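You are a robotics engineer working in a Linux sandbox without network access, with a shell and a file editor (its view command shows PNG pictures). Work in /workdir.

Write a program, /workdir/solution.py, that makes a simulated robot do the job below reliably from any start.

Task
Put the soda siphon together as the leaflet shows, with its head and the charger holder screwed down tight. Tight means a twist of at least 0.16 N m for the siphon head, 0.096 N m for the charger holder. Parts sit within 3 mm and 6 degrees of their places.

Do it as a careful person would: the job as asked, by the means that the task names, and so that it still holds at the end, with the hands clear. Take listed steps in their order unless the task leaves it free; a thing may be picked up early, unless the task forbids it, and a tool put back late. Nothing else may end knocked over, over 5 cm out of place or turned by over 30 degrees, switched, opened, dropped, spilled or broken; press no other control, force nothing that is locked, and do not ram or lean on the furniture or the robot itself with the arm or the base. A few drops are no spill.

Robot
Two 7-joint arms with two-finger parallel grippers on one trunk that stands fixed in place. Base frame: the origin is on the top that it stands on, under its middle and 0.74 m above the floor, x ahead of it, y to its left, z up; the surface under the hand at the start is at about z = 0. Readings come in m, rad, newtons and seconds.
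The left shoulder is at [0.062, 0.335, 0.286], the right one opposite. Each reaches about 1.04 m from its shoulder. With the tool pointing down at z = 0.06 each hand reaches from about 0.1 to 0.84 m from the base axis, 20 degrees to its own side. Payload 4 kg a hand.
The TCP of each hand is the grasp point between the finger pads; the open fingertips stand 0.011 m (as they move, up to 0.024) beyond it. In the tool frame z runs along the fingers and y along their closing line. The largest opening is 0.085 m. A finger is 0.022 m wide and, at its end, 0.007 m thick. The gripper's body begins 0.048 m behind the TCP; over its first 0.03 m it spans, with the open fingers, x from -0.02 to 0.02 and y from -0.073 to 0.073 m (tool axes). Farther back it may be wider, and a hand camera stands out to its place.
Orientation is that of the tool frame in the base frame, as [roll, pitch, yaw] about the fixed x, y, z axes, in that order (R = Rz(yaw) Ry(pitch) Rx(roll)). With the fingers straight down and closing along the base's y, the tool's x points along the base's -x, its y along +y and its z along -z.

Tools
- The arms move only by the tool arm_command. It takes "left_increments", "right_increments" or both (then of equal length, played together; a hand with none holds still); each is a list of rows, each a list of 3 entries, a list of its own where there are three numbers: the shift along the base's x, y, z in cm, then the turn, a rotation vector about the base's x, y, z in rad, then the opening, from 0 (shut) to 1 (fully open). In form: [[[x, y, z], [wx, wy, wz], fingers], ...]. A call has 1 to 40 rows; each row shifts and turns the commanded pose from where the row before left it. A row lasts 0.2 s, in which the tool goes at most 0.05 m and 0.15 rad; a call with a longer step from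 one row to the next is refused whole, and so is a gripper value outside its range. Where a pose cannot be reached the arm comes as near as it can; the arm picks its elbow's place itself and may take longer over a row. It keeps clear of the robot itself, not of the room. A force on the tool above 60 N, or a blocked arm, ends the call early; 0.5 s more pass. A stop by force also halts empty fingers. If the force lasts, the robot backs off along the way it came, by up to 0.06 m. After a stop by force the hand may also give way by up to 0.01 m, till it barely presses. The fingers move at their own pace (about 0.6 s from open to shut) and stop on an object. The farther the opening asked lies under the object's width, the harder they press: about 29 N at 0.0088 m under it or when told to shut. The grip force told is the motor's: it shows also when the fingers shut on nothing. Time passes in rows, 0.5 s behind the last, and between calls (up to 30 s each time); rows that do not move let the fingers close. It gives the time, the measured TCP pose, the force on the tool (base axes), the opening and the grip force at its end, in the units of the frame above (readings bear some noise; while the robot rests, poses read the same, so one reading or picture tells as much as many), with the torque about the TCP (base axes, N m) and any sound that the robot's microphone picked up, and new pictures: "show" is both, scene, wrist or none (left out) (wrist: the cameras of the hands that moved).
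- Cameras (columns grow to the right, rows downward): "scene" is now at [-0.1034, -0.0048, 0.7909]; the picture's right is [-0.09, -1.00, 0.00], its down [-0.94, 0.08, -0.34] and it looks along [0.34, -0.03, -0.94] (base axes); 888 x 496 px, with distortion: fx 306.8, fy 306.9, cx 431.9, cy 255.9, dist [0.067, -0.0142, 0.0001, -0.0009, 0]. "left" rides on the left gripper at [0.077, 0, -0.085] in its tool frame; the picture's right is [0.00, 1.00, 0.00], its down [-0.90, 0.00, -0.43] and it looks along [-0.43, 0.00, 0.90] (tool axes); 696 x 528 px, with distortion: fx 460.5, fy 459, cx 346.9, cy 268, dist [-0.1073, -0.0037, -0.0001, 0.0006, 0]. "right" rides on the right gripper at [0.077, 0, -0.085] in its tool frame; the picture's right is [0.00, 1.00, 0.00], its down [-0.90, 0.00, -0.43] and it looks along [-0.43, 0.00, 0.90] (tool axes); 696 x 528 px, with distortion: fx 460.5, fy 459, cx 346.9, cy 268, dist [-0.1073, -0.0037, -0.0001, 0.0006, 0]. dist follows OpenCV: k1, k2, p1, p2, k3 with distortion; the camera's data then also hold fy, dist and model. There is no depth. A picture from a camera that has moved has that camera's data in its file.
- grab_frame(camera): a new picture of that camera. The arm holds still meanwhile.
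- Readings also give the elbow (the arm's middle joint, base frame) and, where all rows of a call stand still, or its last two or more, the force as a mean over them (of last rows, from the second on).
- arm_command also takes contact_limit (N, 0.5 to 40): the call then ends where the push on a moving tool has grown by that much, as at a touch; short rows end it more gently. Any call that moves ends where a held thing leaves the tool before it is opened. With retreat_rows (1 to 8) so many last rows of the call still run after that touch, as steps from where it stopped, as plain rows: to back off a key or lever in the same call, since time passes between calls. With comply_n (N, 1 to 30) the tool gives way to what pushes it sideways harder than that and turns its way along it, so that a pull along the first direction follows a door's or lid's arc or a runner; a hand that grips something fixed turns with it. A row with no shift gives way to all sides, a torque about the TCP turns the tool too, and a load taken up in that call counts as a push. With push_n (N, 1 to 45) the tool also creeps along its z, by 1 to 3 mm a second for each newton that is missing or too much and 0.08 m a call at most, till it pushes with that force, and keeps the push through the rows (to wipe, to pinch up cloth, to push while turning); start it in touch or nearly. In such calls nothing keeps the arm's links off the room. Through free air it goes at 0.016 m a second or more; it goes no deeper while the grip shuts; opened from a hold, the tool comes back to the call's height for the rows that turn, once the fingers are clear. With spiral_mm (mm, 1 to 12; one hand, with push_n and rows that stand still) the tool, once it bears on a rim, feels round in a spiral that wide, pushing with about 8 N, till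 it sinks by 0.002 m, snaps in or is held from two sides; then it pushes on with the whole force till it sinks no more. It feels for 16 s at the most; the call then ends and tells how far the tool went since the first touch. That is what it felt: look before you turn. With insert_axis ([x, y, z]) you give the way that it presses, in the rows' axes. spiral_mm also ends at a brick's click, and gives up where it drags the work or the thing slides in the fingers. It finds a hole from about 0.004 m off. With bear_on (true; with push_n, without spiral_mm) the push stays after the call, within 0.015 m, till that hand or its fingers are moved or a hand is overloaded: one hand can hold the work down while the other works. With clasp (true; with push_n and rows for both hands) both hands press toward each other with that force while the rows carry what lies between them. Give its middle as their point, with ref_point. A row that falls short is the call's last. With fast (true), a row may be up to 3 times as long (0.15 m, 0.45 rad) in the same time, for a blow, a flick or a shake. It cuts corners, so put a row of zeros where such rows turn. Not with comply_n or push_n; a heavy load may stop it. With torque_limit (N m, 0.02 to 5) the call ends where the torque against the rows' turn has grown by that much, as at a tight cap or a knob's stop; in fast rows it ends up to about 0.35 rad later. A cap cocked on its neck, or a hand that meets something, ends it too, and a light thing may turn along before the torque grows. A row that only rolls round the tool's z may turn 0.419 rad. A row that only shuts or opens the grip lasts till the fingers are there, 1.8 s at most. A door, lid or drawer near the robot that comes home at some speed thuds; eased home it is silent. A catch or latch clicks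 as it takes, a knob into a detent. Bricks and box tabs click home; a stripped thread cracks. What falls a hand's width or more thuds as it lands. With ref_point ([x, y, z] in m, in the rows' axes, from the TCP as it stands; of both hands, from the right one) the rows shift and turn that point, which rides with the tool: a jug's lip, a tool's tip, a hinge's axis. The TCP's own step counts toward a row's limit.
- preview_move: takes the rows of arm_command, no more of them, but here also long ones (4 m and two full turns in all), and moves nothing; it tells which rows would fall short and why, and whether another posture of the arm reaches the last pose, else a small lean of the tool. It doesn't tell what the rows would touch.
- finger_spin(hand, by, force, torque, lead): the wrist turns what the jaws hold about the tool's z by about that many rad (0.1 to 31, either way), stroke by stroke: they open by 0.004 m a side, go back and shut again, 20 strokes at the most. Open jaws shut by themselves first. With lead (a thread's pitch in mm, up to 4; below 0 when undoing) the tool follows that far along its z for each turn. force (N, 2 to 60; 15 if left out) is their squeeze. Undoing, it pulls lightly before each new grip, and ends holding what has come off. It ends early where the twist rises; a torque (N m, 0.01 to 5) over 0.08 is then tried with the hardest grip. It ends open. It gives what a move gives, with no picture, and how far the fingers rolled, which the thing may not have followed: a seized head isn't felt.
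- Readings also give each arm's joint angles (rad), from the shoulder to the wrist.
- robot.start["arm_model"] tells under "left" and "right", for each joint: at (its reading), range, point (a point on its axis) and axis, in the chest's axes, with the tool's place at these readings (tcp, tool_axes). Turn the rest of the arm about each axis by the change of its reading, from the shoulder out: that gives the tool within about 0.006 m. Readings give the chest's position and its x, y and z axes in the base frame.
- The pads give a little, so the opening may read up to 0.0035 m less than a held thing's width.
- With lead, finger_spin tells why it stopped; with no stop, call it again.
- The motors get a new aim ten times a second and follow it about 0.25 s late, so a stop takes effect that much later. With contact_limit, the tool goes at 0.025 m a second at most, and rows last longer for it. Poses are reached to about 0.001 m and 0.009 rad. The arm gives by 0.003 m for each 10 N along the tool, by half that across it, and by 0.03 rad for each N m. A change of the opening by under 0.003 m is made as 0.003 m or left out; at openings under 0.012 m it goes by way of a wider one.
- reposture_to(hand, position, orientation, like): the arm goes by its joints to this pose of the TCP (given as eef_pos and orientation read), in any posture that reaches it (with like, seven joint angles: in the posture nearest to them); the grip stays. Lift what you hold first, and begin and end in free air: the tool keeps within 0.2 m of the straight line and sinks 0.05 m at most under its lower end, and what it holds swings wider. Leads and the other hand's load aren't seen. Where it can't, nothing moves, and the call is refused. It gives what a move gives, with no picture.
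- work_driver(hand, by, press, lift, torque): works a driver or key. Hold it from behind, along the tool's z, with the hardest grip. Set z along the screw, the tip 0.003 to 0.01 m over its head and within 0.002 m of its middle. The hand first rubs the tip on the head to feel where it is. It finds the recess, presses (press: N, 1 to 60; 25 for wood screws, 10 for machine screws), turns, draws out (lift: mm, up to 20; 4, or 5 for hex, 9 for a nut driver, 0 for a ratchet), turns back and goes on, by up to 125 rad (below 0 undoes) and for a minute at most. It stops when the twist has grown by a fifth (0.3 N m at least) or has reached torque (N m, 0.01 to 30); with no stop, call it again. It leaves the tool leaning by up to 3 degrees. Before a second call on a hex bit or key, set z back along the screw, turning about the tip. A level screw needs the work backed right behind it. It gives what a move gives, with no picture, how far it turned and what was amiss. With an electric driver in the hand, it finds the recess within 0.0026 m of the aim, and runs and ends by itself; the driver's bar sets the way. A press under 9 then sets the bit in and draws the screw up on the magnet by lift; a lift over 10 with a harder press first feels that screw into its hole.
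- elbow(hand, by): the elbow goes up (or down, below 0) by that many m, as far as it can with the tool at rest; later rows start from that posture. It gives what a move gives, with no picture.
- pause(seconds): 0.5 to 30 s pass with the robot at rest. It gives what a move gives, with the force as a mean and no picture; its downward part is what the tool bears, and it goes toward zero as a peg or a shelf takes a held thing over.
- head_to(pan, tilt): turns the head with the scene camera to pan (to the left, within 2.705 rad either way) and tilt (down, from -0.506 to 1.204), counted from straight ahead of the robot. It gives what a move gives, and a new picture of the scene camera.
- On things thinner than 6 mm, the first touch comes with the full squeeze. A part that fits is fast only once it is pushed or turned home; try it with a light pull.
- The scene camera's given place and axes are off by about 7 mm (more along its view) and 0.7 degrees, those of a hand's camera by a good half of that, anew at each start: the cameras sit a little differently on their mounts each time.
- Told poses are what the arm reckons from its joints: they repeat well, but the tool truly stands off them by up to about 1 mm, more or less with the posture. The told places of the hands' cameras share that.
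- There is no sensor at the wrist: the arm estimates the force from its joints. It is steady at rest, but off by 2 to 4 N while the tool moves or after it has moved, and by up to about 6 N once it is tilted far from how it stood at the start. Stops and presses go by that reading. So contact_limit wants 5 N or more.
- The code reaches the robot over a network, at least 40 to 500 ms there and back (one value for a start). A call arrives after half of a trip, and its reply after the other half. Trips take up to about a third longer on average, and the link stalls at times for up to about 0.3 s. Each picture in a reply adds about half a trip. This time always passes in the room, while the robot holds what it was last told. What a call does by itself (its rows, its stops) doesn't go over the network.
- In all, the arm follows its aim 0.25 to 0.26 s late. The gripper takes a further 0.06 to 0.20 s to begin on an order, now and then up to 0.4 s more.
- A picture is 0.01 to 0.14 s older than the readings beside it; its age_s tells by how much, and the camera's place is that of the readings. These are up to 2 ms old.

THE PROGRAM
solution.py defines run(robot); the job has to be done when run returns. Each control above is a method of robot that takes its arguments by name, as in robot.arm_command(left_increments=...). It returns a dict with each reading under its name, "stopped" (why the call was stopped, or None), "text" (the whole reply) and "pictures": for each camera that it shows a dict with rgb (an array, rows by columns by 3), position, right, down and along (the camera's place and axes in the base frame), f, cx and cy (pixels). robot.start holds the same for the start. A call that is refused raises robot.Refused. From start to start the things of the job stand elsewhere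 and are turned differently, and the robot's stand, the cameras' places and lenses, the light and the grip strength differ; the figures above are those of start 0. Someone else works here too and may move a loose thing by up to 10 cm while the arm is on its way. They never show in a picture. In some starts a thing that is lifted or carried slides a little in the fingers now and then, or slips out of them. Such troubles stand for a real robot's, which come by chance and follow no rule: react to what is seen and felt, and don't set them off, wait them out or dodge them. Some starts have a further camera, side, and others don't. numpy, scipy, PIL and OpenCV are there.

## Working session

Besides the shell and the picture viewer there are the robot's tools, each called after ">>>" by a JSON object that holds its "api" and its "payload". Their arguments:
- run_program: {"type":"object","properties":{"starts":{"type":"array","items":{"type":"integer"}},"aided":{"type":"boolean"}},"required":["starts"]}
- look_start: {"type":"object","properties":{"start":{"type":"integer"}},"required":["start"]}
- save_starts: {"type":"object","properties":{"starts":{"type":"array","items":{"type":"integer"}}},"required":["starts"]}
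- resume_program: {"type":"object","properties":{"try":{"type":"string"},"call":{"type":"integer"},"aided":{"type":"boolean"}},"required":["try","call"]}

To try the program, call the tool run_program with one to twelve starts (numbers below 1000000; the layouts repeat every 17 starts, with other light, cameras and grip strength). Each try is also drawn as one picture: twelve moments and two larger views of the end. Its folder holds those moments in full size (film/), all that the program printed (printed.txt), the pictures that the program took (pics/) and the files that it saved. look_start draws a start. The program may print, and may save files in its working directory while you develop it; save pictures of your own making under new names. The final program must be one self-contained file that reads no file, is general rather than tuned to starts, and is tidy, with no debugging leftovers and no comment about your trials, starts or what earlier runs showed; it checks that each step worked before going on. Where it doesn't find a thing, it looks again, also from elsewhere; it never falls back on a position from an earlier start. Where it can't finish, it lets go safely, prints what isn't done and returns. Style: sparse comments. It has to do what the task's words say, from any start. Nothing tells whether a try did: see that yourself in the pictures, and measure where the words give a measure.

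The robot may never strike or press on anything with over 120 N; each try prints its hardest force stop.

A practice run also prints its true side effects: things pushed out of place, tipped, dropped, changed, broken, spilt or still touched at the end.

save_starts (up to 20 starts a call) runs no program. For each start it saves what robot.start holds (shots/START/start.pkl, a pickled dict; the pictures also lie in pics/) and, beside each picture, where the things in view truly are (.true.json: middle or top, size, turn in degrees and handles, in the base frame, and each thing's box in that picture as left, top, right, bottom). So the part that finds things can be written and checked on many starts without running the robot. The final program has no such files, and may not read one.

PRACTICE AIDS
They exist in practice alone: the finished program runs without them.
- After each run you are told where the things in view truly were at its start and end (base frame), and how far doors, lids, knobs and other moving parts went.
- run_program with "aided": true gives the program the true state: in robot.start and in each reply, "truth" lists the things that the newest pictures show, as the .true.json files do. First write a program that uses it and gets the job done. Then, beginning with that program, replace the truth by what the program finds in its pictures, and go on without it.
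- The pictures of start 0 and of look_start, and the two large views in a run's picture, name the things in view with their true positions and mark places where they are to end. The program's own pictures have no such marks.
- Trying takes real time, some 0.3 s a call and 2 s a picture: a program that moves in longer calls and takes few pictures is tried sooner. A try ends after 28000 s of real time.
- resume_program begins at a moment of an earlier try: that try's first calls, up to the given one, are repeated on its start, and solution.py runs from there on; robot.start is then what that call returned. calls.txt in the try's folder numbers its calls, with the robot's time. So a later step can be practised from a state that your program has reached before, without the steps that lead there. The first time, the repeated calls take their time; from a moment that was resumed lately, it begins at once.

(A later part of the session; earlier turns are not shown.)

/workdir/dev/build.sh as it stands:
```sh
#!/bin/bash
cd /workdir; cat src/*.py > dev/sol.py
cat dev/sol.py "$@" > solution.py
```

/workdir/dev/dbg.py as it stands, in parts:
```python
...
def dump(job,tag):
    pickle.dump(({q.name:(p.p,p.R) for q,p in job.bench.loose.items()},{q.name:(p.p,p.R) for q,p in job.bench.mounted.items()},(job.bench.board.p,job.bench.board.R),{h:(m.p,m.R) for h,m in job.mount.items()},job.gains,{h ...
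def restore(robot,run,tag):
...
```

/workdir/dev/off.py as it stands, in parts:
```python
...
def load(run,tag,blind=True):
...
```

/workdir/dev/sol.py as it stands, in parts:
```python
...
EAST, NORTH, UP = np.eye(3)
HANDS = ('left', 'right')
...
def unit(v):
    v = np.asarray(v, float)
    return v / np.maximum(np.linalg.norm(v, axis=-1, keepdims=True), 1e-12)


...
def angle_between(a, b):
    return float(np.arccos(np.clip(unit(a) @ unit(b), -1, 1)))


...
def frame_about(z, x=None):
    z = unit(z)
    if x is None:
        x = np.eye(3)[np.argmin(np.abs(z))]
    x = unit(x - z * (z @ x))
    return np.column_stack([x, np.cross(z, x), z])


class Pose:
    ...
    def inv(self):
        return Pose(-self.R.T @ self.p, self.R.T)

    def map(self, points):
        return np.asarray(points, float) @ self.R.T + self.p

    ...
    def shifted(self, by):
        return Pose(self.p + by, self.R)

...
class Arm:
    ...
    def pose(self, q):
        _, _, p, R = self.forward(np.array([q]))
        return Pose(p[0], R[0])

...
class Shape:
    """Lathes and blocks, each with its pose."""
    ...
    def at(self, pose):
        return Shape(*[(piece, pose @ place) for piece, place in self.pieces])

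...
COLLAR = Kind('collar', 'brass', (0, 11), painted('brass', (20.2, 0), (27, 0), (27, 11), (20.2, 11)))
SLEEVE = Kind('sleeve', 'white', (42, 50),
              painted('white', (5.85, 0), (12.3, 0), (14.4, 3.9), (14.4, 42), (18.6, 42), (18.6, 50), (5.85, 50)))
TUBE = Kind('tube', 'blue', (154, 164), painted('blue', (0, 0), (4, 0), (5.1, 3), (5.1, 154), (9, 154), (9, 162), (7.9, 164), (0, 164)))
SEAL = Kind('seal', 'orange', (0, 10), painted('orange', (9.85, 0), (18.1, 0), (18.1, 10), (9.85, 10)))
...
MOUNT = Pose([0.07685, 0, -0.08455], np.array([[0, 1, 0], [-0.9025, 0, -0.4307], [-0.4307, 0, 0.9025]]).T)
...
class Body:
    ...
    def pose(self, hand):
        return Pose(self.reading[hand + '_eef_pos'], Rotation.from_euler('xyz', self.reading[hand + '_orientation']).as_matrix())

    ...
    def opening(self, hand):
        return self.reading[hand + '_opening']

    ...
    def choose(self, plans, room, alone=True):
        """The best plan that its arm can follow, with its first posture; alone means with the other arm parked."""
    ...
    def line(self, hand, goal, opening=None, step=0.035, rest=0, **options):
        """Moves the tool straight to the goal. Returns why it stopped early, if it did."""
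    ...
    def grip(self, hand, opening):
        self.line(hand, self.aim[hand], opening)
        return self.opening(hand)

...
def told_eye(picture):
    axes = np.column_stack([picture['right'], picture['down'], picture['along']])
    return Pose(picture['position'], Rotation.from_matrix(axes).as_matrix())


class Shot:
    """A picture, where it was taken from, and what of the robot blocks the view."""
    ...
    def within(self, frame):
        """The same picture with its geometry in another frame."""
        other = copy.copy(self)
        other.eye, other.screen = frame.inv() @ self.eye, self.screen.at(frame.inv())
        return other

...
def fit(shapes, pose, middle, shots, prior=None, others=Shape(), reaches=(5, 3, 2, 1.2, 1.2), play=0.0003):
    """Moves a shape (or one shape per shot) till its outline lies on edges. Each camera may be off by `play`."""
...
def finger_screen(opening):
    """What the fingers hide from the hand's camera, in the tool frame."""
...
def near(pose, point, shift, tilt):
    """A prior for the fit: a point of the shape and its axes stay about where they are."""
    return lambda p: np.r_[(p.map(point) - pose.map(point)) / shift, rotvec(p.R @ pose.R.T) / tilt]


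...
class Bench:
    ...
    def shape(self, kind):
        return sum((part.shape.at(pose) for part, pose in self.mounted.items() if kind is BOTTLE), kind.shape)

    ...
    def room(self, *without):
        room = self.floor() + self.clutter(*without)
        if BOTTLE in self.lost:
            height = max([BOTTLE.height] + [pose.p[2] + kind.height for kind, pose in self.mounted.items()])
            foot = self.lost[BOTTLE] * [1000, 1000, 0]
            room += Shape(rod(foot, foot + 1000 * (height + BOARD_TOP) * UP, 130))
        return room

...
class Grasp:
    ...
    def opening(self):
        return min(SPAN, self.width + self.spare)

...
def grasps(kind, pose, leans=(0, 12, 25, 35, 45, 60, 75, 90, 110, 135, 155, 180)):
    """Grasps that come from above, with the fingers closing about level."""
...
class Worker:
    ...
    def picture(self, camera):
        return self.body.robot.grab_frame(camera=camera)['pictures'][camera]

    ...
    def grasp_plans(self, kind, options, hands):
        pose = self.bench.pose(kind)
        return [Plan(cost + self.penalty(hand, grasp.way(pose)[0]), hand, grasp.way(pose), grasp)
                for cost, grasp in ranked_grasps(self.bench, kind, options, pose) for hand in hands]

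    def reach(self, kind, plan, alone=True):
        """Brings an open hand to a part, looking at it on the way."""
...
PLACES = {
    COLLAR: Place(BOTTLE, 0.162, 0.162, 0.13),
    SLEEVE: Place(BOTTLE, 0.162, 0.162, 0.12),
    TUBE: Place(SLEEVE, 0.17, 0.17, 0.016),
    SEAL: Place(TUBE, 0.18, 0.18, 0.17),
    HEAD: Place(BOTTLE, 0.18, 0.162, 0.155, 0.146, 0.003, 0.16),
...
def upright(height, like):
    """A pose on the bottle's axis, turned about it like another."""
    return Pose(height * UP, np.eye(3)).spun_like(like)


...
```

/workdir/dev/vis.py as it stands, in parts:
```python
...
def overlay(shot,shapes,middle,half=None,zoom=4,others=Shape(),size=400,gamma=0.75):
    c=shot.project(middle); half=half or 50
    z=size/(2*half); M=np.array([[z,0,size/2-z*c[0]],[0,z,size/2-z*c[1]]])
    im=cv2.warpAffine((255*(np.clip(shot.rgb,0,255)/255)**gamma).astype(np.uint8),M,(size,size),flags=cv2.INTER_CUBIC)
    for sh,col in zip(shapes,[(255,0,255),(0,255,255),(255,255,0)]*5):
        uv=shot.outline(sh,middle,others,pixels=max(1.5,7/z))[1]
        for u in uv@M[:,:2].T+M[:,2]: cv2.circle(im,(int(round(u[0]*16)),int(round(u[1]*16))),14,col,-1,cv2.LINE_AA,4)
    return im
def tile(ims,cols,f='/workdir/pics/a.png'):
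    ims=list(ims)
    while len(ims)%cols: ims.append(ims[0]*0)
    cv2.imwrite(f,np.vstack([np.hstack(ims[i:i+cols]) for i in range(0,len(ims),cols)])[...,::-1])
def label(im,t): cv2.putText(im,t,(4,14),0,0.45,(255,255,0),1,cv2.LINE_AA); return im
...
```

```bash
cd /workdir; grep -n -E 'seal' runs/021_start107/printed.txt | cut -c1-200 | head -20; ls runs/021_start107/pics | wc -l; head -c 1500 runs/021_start107/calls.txt; python3 - <<'E'
import json,glob
f=sorted(glob.glob('/workdir/runs/021_start107/pics/*_left.json'))[30]
print(f, json.load(open(f)))
E
```

```text
1:   spot [('bottle', [0.21, -0.357, 0.09], 1.0), ('collar', [0.227, -0.031, 0.014], 1.0), ('sleeve', [0.156, -0.199, 0.025], 1.0), ('tube', [0.336, 0.132, 0.091], 1.0), ('seal', [0.235, 0.146, 0.014]
37:  reach seal left lean 12.0 beyond 0.0023 spare 0.02 cost 1.3 t 286.8
38:    meas seal n1 off -1.05 -0.09 z 213.4 tilt 0.99 sup 0.58 0.71 tri 0.0 bz 9.1 mouth [ -0.9   1.2 179.6] F [-0.4  0.5 -1.4] t 314.3
40:    meas seal n2 off 4.69 -3.07 z 206.4 tilt 0.86 sup 0.59 0.67 tri -9.4 bz 9.0 mouth [ -0.5   0.9 180.3] F [-1.   0.3 -0.6] t 322.6
41:    meas seal n2 off -0.89 0.63 z 190.3 tilt 1.22 sup 0.59 0.69 tri -6.9 bz 9.0 mouth [ -0.6   1.  180.5] F [-1.4  0.9  0. ] t 325.9
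42:    meas seal n2 off -0.99 0.68 z 185.6 tilt 1.68 sup 0.57 0.70 tri -6.7 bz 8.9 mouth [ -0.3   0.8 180.8] F [-0.7  0.  -0.4] t 328.7
43:    meas seal n2 off -1.00 0.39 z 184.1 tilt 1.03 sup 0.57 0.71 tri -6.6 bz 8.9 mouth [  0.1   0.8 180.5] F [-0.6  0.2  0.2] t 331.6
44:    meas seal n2 off -1.20 0.78 z 183.0 tilt 1.24 sup 0.57 0.70 tri -6.9 bz 8.9 mouth [  0.3   0.5 180.6] F [0.  0.6 0.4] t 334.5
45:    meas seal n2 off -0.56 0.44 z 174.0 tilt 2.28 sup 0.58 0.74 tri -3.5 bz 9.0 mouth [  0.2   0.5 180.6] F [-0.9 -0.2 -1.2] t 339.5
46:    meas seal n2 off -0.21 0.06 z 170.8 tilt 0.96 sup 0.55 0.67 tri -1.6 bz 8.9 mouth [ -0.2   0.7 180.2] F [-1.1  0.   2.6] t 342.9
47:    inspect seal [ -0.5   0.8 170.6] col 0.95 tilt 0.6 spin 45 sup 0.61
48:DUMP seal 347.6 calls 214
352
1 0.2 s grab_frame
2 3.1 s reposture_to
3 6.6 s reposture_to
4 8.2 s arm_command
5 8.6 s grab_frame
6 10.2 s arm_command
7 10.5 s grab_frame
8 12.3 s arm_command
9 12.7 s grab_frame
10 14.3 s grab_frame
11 15.6 s reposture_to
12 18.1 s reposture_to
13 18.4 s grab_frame
14 19.7 s reposture_to
15 21.7 s reposture_to
16 22.1 s grab_frame
17 23.4 s reposture_to
18 26.2 s reposture_to
19 26.6 s grab_frame
20 30.0 s reposture_to
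21 32.9 s reposture_to
22 34.7 s arm_command
23 35.0 s grab_frame
24 36.7 s arm_command
25 37.0 s grab_frame
26 38.8 s arm_command
27 39.2 s grab_frame
28 40.9 s grab_frame
29 44.1 s reposture_to
30 44.4 s grab_frame
31 46.6 s reposture_to
32 47.0 s grab_frame
33 50.8 s reposture_to
34 51.1 s grab_frame
35 88.4 s reposture_to
36 88.7 s grab_frame
37 90.6 s arm_command
38 90.9 s grab_frame
39 92.7 s arm_command
40 94.9 s arm_command
41 96.3 s arm_command
42 97.5 s arm_command
43 97.9 s grab_frame
44 99.9 s arm_command
45 106.2 s arm_command
46 106.5 s grab_frame
47 108.6 s arm_command
48 110.8 s arm_command
49 112.2 s arm_command
50 113.9 s arm_command
51 115.1 s arm_command
52 115.5 s grab_frame
53 119.0 s reposture_to
54 122.0 s reposture_to
55 122.3 s grab_frame
56 124.2 s arm_command
57 124.5 s grab_frame
58 126.3 s arm_command
59 128.5 s arm_command
60 130.0 s arm_command
61 131.2 s arm_command
62 131.6 s grab_frame
63 133.7 s arm_command
64 135.9 s reposture_to
65 137.3 s reposture_to
66 137.7 s grab_frame
67 140.0 s arm_command
68 144.3 s reposture_to/workdir/runs/021_start107/pics/194_left.json {'position': [0.4292, -0.0072, 0.2885], 'right': [-0.3046, -0.9525, -0.0005], 'down': [-0.8587, 0.2743, 0.4328], 'along': [-0.4122, 0.1323, -0.9015], 'f': 460.5, 'cx': 346.9, 'cy': 268.0, 'fy': 459.0, 'dist': [-0.1073, -0.0037, -0.0001, 0.0006, 0], 'model': 'radial', 'age_s': 0.023}
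```

```bash
cd /workdir; awk '$2>300 && $2<348' runs/021_start107/calls.txt | tr '\n' ';' | cut -c1-1500; echo; ls runs/021_start107/pics/*.png | xargs -n1 basename | awk -F_ '$1>180 && $1<216' | tr '\n' ' '
```

```text
178 301.7 s arm_command;179 303.9 s arm_command;180 305.8 s arm_command;181 307.1 s arm_command;182 307.4 s grab_frame;183 310.1 s arm_command;184 312.4 s reposture_to;185 314.3 s reposture_to;186 314.7 s grab_frame;187 316.7 s arm_command;188 320.9 s reposture_to;189 322.6 s reposture_to;190 323.0 s grab_frame;191 323.5 s grab_frame;192 325.9 s arm_command;193 326.2 s grab_frame;194 326.8 s grab_frame;195 328.7 s arm_command;196 329.1 s grab_frame;197 329.6 s grab_frame;198 331.6 s arm_command;199 331.9 s grab_frame;200 332.5 s grab_frame;201 334.5 s arm_command;202 334.9 s grab_frame;203 335.4 s grab_frame;204 337.4 s arm_command;205 339.5 s arm_command;206 339.8 s grab_frame;207 340.3 s grab_frame;208 342.9 s arm_command;209 343.3 s grab_frame;210 343.8 s grab_frame;211 346.0 s arm_command;212 347.6 s arm_command;

182_left.png 183_right.png 185_left.png 186_right.png 190_left.png 191_right.png 194_left.png 195_right.png 199_left.png 200_right.png 204_left.png 206_left.png 212_left.png 
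```

```bash
cd /workdir; cat > dev/t2.py <<'E'
import sys,cv2,numpy as np,glob
# t2.py run idx,idx,...  -> raw pictures side by side
run=glob.glob(f'/workdir/runs/{sys.argv[1]}*')[0]
ims=[cv2.imread(glob.glob(f'{run}/pics/{int(i):03d}_*.png')[0]) for i in sys.argv[2].split(',')]
cols=min(3,len(ims))
while len(ims)%cols: ims.append(ims[0]*0)
cv2.imwrite('/workdir/pics/a.png',np.vstack([np.hstack(ims[i:i+cols]) for i in range(0,len(ims),cols)]))
E
python3 dev/t2.py 021_start107 182,183,190,191,204,206
```

```text
(no output)
```

View /workdir/pics/a.png

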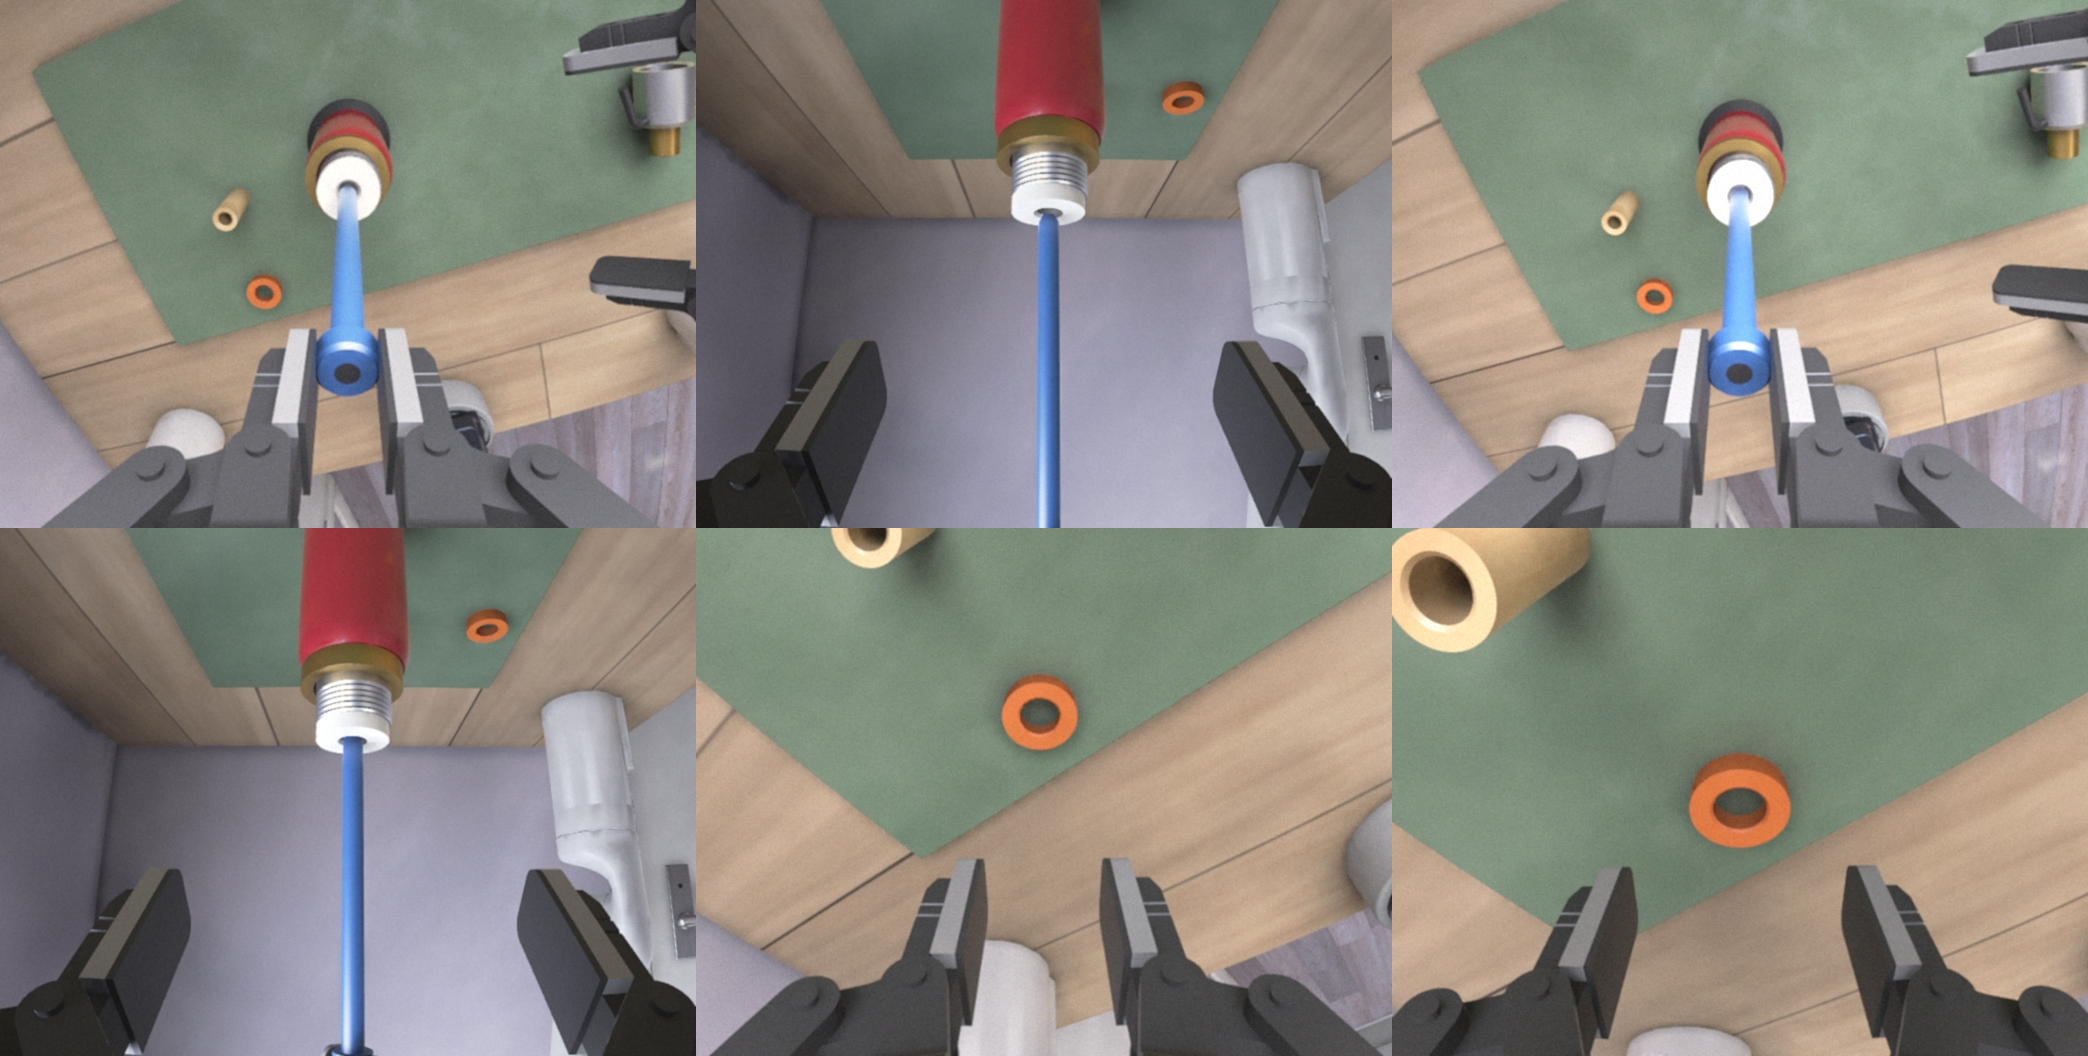

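```bash
cd /workdir; ls runs/021_start107/pics/*.png | xargs -n1 basename | awk -F_ '$1>205 && $1<260' | tr '\n' ' '; python3 - <<'E'
import cv2,glob,numpy as np
fs=[f for f in sorted(glob.glob('/workdir/runs/021_start107/pics/*.png')) if 212<=int(f.split('/')[-1][:3])<=255]
L=[f for f in fs if 'left' in f]; R=[f for f in fs if 'right' in f]
print(len(L),len(R))
ims=[cv2.resize(cv2.imread(f)[230:470,210:490],None,fx=1.75,fy=1.75,interpolation=cv2.INTER_CUBIC) for f in [L[0],L[2],L[-3],L[-2]]]
ims2=[cv2.resize(cv2.imread(f)[120:360,210:490],None,fx=1.75,fy=1.75,interpolation=cv2.INTER_CUBIC) for f in [R[0],R[2],R[-3],R[-2]]]
cv2.imwrite('/workdir/pics/a.png',np.vstack([np.hstack(ims),np.hstack(ims2)]))
E
```

```text
206_left.png 212_left.png 216_left.png 221_left.png 222_right.png 224_left.png 225_right.png 227_left.png 228_right.png 230_left.png 231_right.png 233_left.png 234_right.png 238_left.png 239_right.png 241_left.png 242_right.png 245_left.png 246_right.png 252_left.png 254_left.png 259_left.png 12 8
```

View /workdir/pics/a.png

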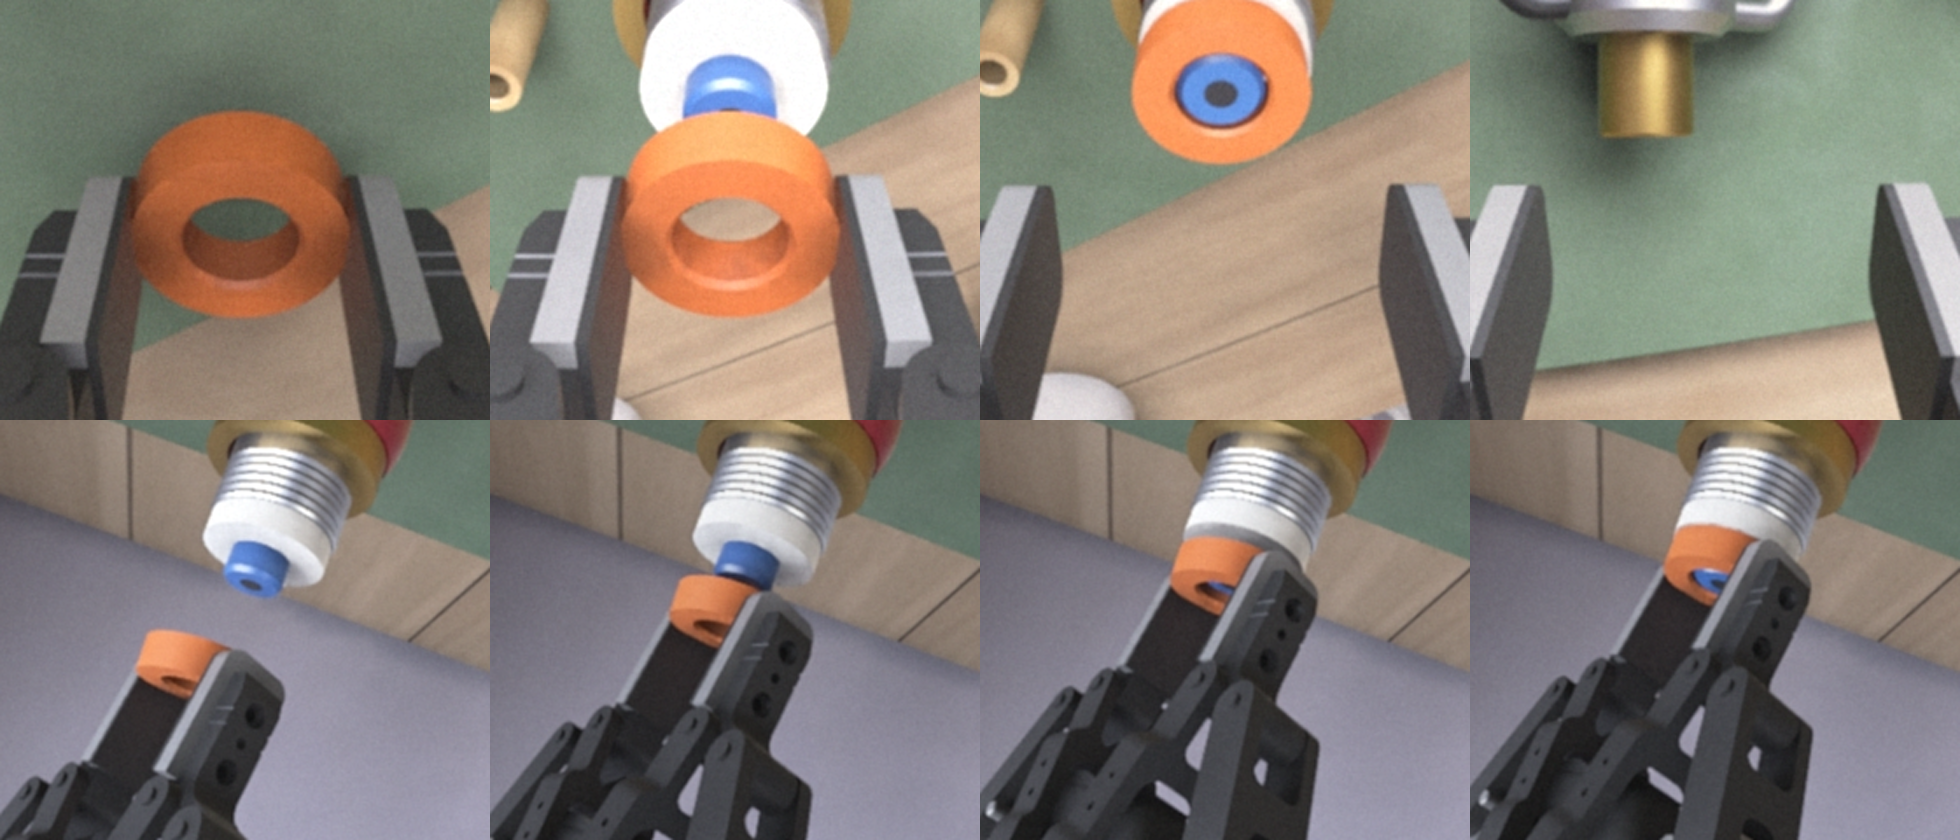

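```bash
cd /workdir; grep -E 'DUMP' runs/021_start106/printed.txt; cat dev/x3.py | head -40; cat dev/xl.py | head -30; grep -n -E "seal" runs/021_start106/printed.txt | cut -c1-170 | sed -n 2,24p
```

```text
DUMP collar 148.5 calls 98
DUMP sleeve 204.4 calls 137
DUMP tube 260.0 calls 180
DUMP seal 410.2 calls 320
DUMP head 648.4 calls 399
DUMP charger 696.9 calls 442
DUMP holder 955.3 calls 516

def run(robot):
    job=restore(robot,'018_start10','charger')
    B=job.bench
    for k,p in B.mounted.items(): B.mounted[k]=upright(PLACES[k].tight or PLACES[k].rest,p)
    def run_down(kind,plan):
        hand=plan.hand
        job.height_on_thread(kind,hand)
        for tq in (0.1,0.1,0.1,0.1,0.1,0.1,0.15,0.2,0.3,0.5):
            r=job.spin(hand,1,torque=tq); print(tq, job.body.reading['text'][:260].replace('\n',' '))
            job.height_on_thread(kind,hand); truth(job,('charger holder','siphon head','soda charger'))
        job.tighten(plan); print(job.body.reading['text'][:400].replace('\n',' ')); truth(job,('charger holder','siphon head','soda charger'))
        job.spin(hand,1,torque=1.0); print(job.body.reading['text'][:400].replace('\n',' ')); truth(job,('charger holder','siphon head','soda charger'))
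    job.run_down=run_down
    for i in range(2):
        try: job.fit_part(HOLDER); break
        except Setback as e:
            print('SETBACK',e); job.recover()
            if 'tight' in str(e): break
    print('done'+' '*1500)

def truth(job,names=('siphon head','siphon bottle','rubber seal','soda charger','charger holder'),r=None,cam='scene'):
    r=r or job.body.robot.grab_frame(camera=cam)
    t=r.get('truth') or []
    print('TRUTH',[(x['name'][7:],x['centre'],x['yaw'],x['tilt'],x['foot_top_z']) for x in t if x['name'] in names])
def brief(r,h):
    print({k.replace(h+'_',''):v for k,v in r.items() if k not in('text','pictures','truth') and (k.startswith(h) and 'joint' not in k and 'elbow' not in k and 'mean' not in k or not k.startswith(('left','right','chest','head')))})
40:  reach seal right lean 0.0 beyond 0.0 spare 0.02 cost 1.2 t 260.0
41:    meas seal n1 off -0.40 -0.24 z 212.9 tilt 1.13 sup 0.72 0.71 tri 0.0 bz 9.1 mouth [ -0.3   0.1 179.2] F [-1.8 -1.4  0.1] t 285.1
43:    meas seal n2 off -0.80 0.21 z 198.5 tilt 1.86 sup 0.72 0.17 tri 0.0 bz 9.1 mouth [ -0.1   0.1 179.7] F [-1.  -2.5  0.2] t 293.8
44:    meas seal n2 off -0.74 0.20 z 188.5 tilt 2.33 sup 0.71 0.22 tri 0.0 bz 9.1 mouth [ -0.    0.1 179.9] F [ 0.6 -2.5 -0.6] t 296.2
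45:    meas seal n2 off -0.35 -0.03 z 185.2 tilt 2.68 sup 0.72 0.20 tri 0.0 bz 9.0 mouth [  0.1   0.2 180. ] F [ 0.3 -2.5  1.1] t 298.3
46:    meas seal n2 off -1.09 -0.60 z 173.4 tilt 3.80 sup 0.70 0.19 tri 0.0 bz 9.0 mouth [  0.3   1.2 178.1] F [ 1.  -0.6  0. ] t 302.5
47:    meas seal n2 off -6.96 -0.82 z 162.2 tilt 9.23 sup 0.68 0.32 tri 6.3 bz 9.1 mouth [  0.2   0.5 182.8] F [ 0.3 -1.1  2.1] t 305.0
48:    meas seal n2 off -5.84 -0.22 z 193.4 tilt 13.27 sup 0.71 0.18 tri 0.0 bz 9.0 mouth [ -0.1   0.1 179.8] F [-1.  -1.5 -0.3] t 307.4
49:    meas seal n2 off -0.13 0.46 z 190.5 tilt 0.29 sup 0.68 0.14 tri 0.0 bz 9.0 mouth [ -0.1   0.  179.7] F [-0.2 -1.8  1.8] t 309.7
50:    meas seal n2 off -0.10 0.39 z 186.2 tilt 0.31 sup 0.70 0.10 tri 0.0 bz 9.0 mouth [  0.    0.  180.1] F [ 0.4 -2.1  2. ] t 311.8
51:    meas seal n2 off -0.36 -0.25 z 173.9 tilt 0.22 sup 0.66 0.19 tri 0.0 bz 9.1 mouth [  0.5   0.1 174.2] F [ 0.1 -1.7  1.8] t 316.1
52:    meas seal n2 off -0.42 0.35 z 169.3 tilt 0.36 sup 0.63 0.20 tri 0.0 bz 9.0 mouth [  0.6  -0.  183. ] F [ 0.8 -2.3  2.1] t 318.7
53:    inspect seal [  2.   -0.1 168.3] col 0.00 tilt 5.5 spin -20 sup 0.44
54:    inspect seal [  1.5   0.1 164.8] col 0.00 tilt 4.7 spin -23 sup 0.49
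55:   spot ['seal?']
56:SETBACK Setback the seal is not where it was t 322.8 calls 235 ['seat', 'verify', 'forget']
57:   spot [('seal', [0.392, 0.036, 0.014], 1.0)]
58:  reach seal right lean 0.0 beyond 0.0 spare 0.02 cost 1.3 t 331.2
59:    meas seal n1 off -0.72 0.85 z 212.4 tilt 1.31 sup 0.72 0.68 tri 0.0 bz 9.1 mouth [ -0.2   0.2 179.4] F [ 1.1 -1.7  0. ] t 353.0
61:    meas seal n2 off 4.14 -1.45 z 206.4 tilt 2.25 sup 0.70 0.19 tri -8.9 bz 9.2 mouth [ -0.1   0.1 179.8] F [ 0.1 -0.3 -0.1] t 358.1
62:    meas seal n2 off 0.04 0.29 z 190.5 tilt 3.37 sup 0.68 0.60 tri -4.9 bz 9.0 mouth [  0.1   0.  180.1] F [-1.  -2.4  0.9] t 360.8
63:    meas seal n2 off -0.27 0.84 z 184.9 tilt 2.08 sup 0.69 0.64 tri -4.1 bz 9.2 mouth [  0.2  -0.1 180.1] F [-0.1 -1.7  2. ] t 363.2
64:    meas seal n2 off -0.18 -0.29 z 183.6 tilt 2.15 sup 0.69 0.62 tri -4.1 bz 9.1 mouth [  0.2  -0.1 180.1] F [ 0.8 -1.6  0.1] t 365.5
```

```bash
cd /workdir; cat > dev/x3.py <<'E'

def run(robot):
    job=restore(robot,'021_start106','tube'); B=job.bench; body=job.body
    for k in (COLLAR,SLEEVE,TUBE): B.mounted[k]=upright(PLACES[k].rest,B.mounted[k])
    plan=body.choose(job.grasp_plans(SEAL,grasps(SEAL,B.pose(SEAL)),HANDS),B.room())
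    job.reach(SEAL,plan); h=plan.hand; out=[]
    def snap(tag):
        p=job.picture(h); tool=told_eye(p)@MOUNT.inv()
        out.append((tag,{k:v for k,v in p.items()},body.opening(h),(B.pose(SEAL).p,B.pose(SEAL).R),(job.mount[h].p,job.mount[h].R)))
        print(tag,'opening',body.opening(h),'force',body.reading[h+'_finger_force'])
    snap('open')
    for under in (0.001,0.002,0.003,0.004,0.005,0.007,0.009,0.02):
        body.grip(h,0.05); body.grip(h,0.0362-under); snap(under)
        on=body.aim[h]
        print(body.line(h,on.shifted(0.015*UP),step=0.012)); snap(('lifted',under))
        body.line(h,on,step=0.004)
    pickle.dump(out,open('seal.pkl','wb'))
    body.grip(h,0.05)
    print('done'+' '*1500)
E
dev/build.sh dev/dbg.py dev/x3.py; python3 -c "import solution"
```

```text
(no output)
```

>>> {"api": "resume_program", "payload": {"try": "021_start106", "call": 180}}

```text
start 106: the program ran to its end; ended at 324 s after 58 calls; force stops 0; side effects: none; picture: runs/022_start106/film.png
truly, at the start (base frame, m): siphon bottle middle [0.3, 0.028, 0.09], turned -145.0 degrees; neck collar middle [0.286, 0.155, 0.015], turned -88.0 degrees; level sleeve middle [0.073, 0.168, 0.025], turned 102.0 degrees; riser tube middle [0.337, 0.232, 0.091], turned -90.0 degrees; rubber seal middle [0.155, 0.095, 0.005], turned -130.0 degrees; soda charger middle [0.324, -0.148, 0.042], turned -65.0 degrees; siphon head middle [0.153, -0.083, 0.025], turned -107.0 degrees; charger holder middle [0.277, -0.289, 0.027], turned 113.0 degrees; green work board middle [0.357, -0.028, 0.035], turned -90.0 degrees
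truly, at the end (base frame, m): siphon bottle middle [0.3, 0.028, 0.09], turned -145.0 degrees; neck collar middle [0.299, 0.028, 0.145], turned -87.0 degrees; riser tube middle [0.299, 0.028, 0.107], turned -111.0 degrees; rubber seal middle [0.155, 0.094, 0.005], turned -134.0 degrees; soda charger middle [0.324, -0.148, 0.042], turned -65.0 degrees; siphon head middle [0.153, -0.083, 0.025], turned -107.0 degrees; charger holder middle [0.276, -0.287, 0.027], turned 118.0 degrees; green work board middle [0.357, -0.028, 0.035], turned -90.0 degrees
  reach seal right lean 0.0 beyond 0.0 spare 0.02 cost 1.2 t 260.5
open opening 0.0564 force 0.1
0.001 opening 0.0352 force 0.3
None
('lifted', 0.001) opening 0.0352 force 0.2
0.002 opening 0.0348 force 1.9
None
('lifted', 0.002) opening 0.0348 force 1.6
0.003 opening 0.034 force 0.4
None
('lifted', 0.003) opening 0.0344 force 1.9
0.004 opening 0.0333 force 3.6
None
('lifted', 0.004) opening 0.0333 force 4.6
0.005 opening 0.0329 force 6.4
None
('lifted', 0.005) opening 0.0329 force 5.7
0.007 opening 0.0315 force 9.3
None
('lifted', 0.007) opening 0.0315 force 9.0
0.009 opening 0.03 force 14.7
None
('lifted', 0.009) opening 0.03 force 14.7
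0.02 opening 0.026 force 37.3
None
('lifted', 0.02) opening 0.026 force 37.2
done
```

```bash
cd /workdir; cat > dev/t3.py <<'E'
from vis import *
D=L('/workdir/runs/022_start106/seal.pkl'); ims=[]
for tag,p,op,sp,m in D:
    if tag!='open' and not isinstance(tag,tuple): continue
    tool=told_eye(p)@MOUNT.inv(); sh=Shot(p,tool@Pose(*m),finger_screen(op).at(tool),tool)
    if tag=='open': held=tool.inv()@Pose(*sp); held=held.shifted(-held.p[1]*NORTH)
    pose=tool@held
    ims.append(label(overlay(sh,[SEAL.shape.at(pose)],pose.map(SEAL.body.middle),half=100),f'{tag} {op}'))
tile(ims,5)
E
cd dev; python3 t3.py
```

```text
(no output)
```

View /workdir/pics/a.png

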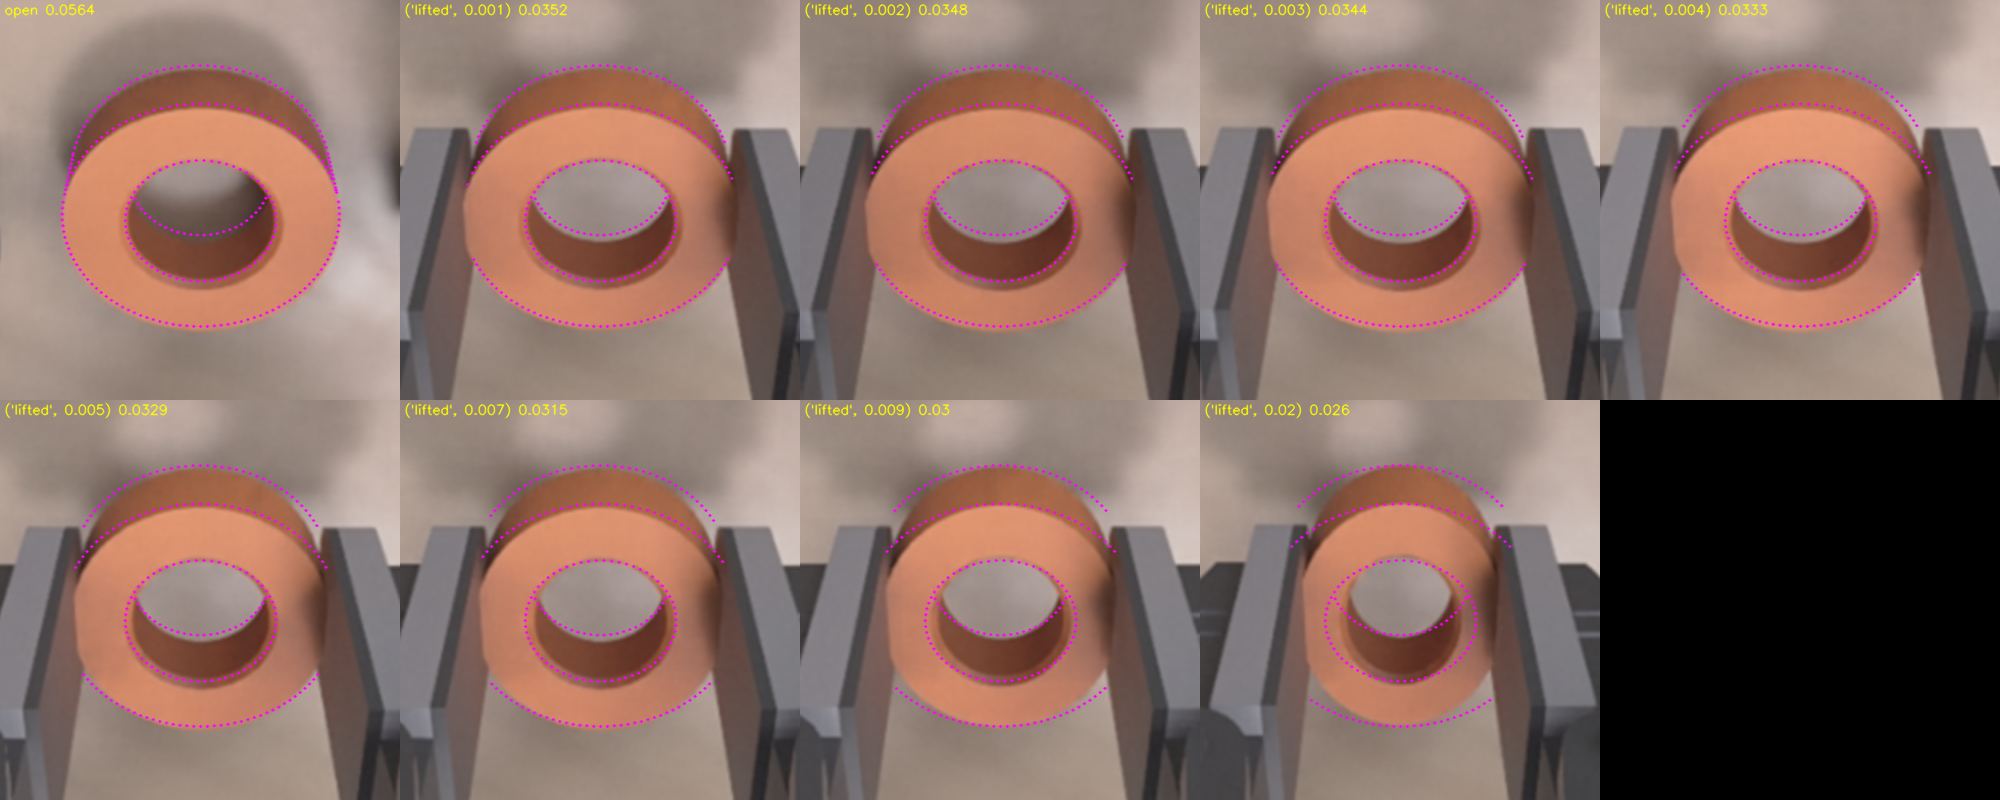

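```bash
cd /workdir; cat > dev/t3.py <<'E'
from vis import *
class Squashed:
    def __init__(self, piece, scale):
        self.piece, self.scale, self.middle, self.bound = piece, np.array(scale), piece.middle, piece.bound
    def hides(self, eye, points): return self.piece.hides(eye / self.scale, points / self.scale)
    def outline(self, eye, spacing):
        points, tangents = self.piece.outline(eye / self.scale, spacing)
        return points * self.scale, unit(tangents * self.scale)
D=L('/workdir/runs/022_start106/seal.pkl'); ims=[]
for tag,p,op,sp,m in D:
    tool=told_eye(p)@MOUNT.inv(); sh=Shot(p,tool@Pose(*m),finger_screen(op).at(tool),tool).within(tool)
    if tag=='open': held=tool.inv()@Pose(*sp); held=held.shifted(-held.p[1]*NORTH); held=Pose(held.p,frame_about(held.axis,EAST)); print(held.p*1000)
    elif not isinstance(tag,tuple): continue
    res=[]
    for s in np.arange(0.7,1.031,0.01):
        f=fit(Shape(Squashed(SEAL.body,[1,s,1])),held,SEAL.body.middle,[sh],near(held,SEAL.body.middle,[0.002,0.0003,0.002],[0.02,0.1,0.01]))
        res.append((f.support,s,f))
    sup,s,f=max(res,key=lambda r:r[0]); print(tag,op,round(s,2),round(s*36.2,1),round(sup,2),(f.pose.p-held.p)*1000, np.degrees(angle_between(f.pose.axis,held.axis)).round(1))
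    s=min(1,(op+0.001)/0.0362); f=fit(Shape(Squashed(SEAL.body,[1,s,1])),held,SEAL.body.middle,[sh],near(held,SEAL.body.middle,[0.002,0.0003,0.002],[0.02,0.1,0.01])); print('      ',round(s,3),round(f.support,2),(f.pose.p-held.p)*1000)
    ims.append(label(overlay(sh,[Shape(Squashed(SEAL.body,[1,s,1])).at(f.pose)],held.map(SEAL.body.middle),half=100),f'{tag} {op}'))
tile(ims,5)
E
cd dev; python3 t3.py
```

```text
[-0.26  0.   24.14]
open 0.0564 1.01 36.6 0.71 [-0.96  0.07  0.32] 0.4
       1 0.71 [-0.31  0.06 -0.46]
('lifted', 0.001) 0.0352 1.01 36.6 0.69 [-0.74  0.04  0.21] 0.2
       1 0.68 [-0.32  0.03 -0.3 ]
('lifted', 0.002) 0.0348 0.99 35.8 0.68 [-0.5   0.02 -0.4 ] 0.1
       0.989 0.68 [-0.47  0.02 -0.45]
('lifted', 0.003) 0.0344 0.97 35.1 0.69 [-0.14  0.03 -0.88] 0.3
       0.978 0.69 [-0.48  0.04 -0.48]
('lifted', 0.004) 0.0333 0.95 34.4 0.69 [-0.31  0.04 -0.63] 0.3
       0.948 0.69 [-0.21  0.03 -0.75]
('lifted', 0.005) 0.0329 0.94 34.0 0.69 [-0.58  0.05  0.03] 0.3
       0.936 0.69 [-0.41  0.04 -0.17]
('lifted', 0.007) 0.0315 0.9 32.6 0.69 [-0.37  0.03 -0.23] 0.3
       0.898 0.69 [-0.28  0.03 -0.34]
('lifted', 0.009) 0.03 0.86 31.1 0.69 [-0.44  0.04  0.39] 0.3
       0.856 0.69 [-0.28  0.03  0.2 ]
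('lifted', 0.02) 0.026 0.75 27.2 0.69 [-0.55  0.03  0.9 ] 0.1
       0.746 0.7 [-0.39  0.03  0.69]
```

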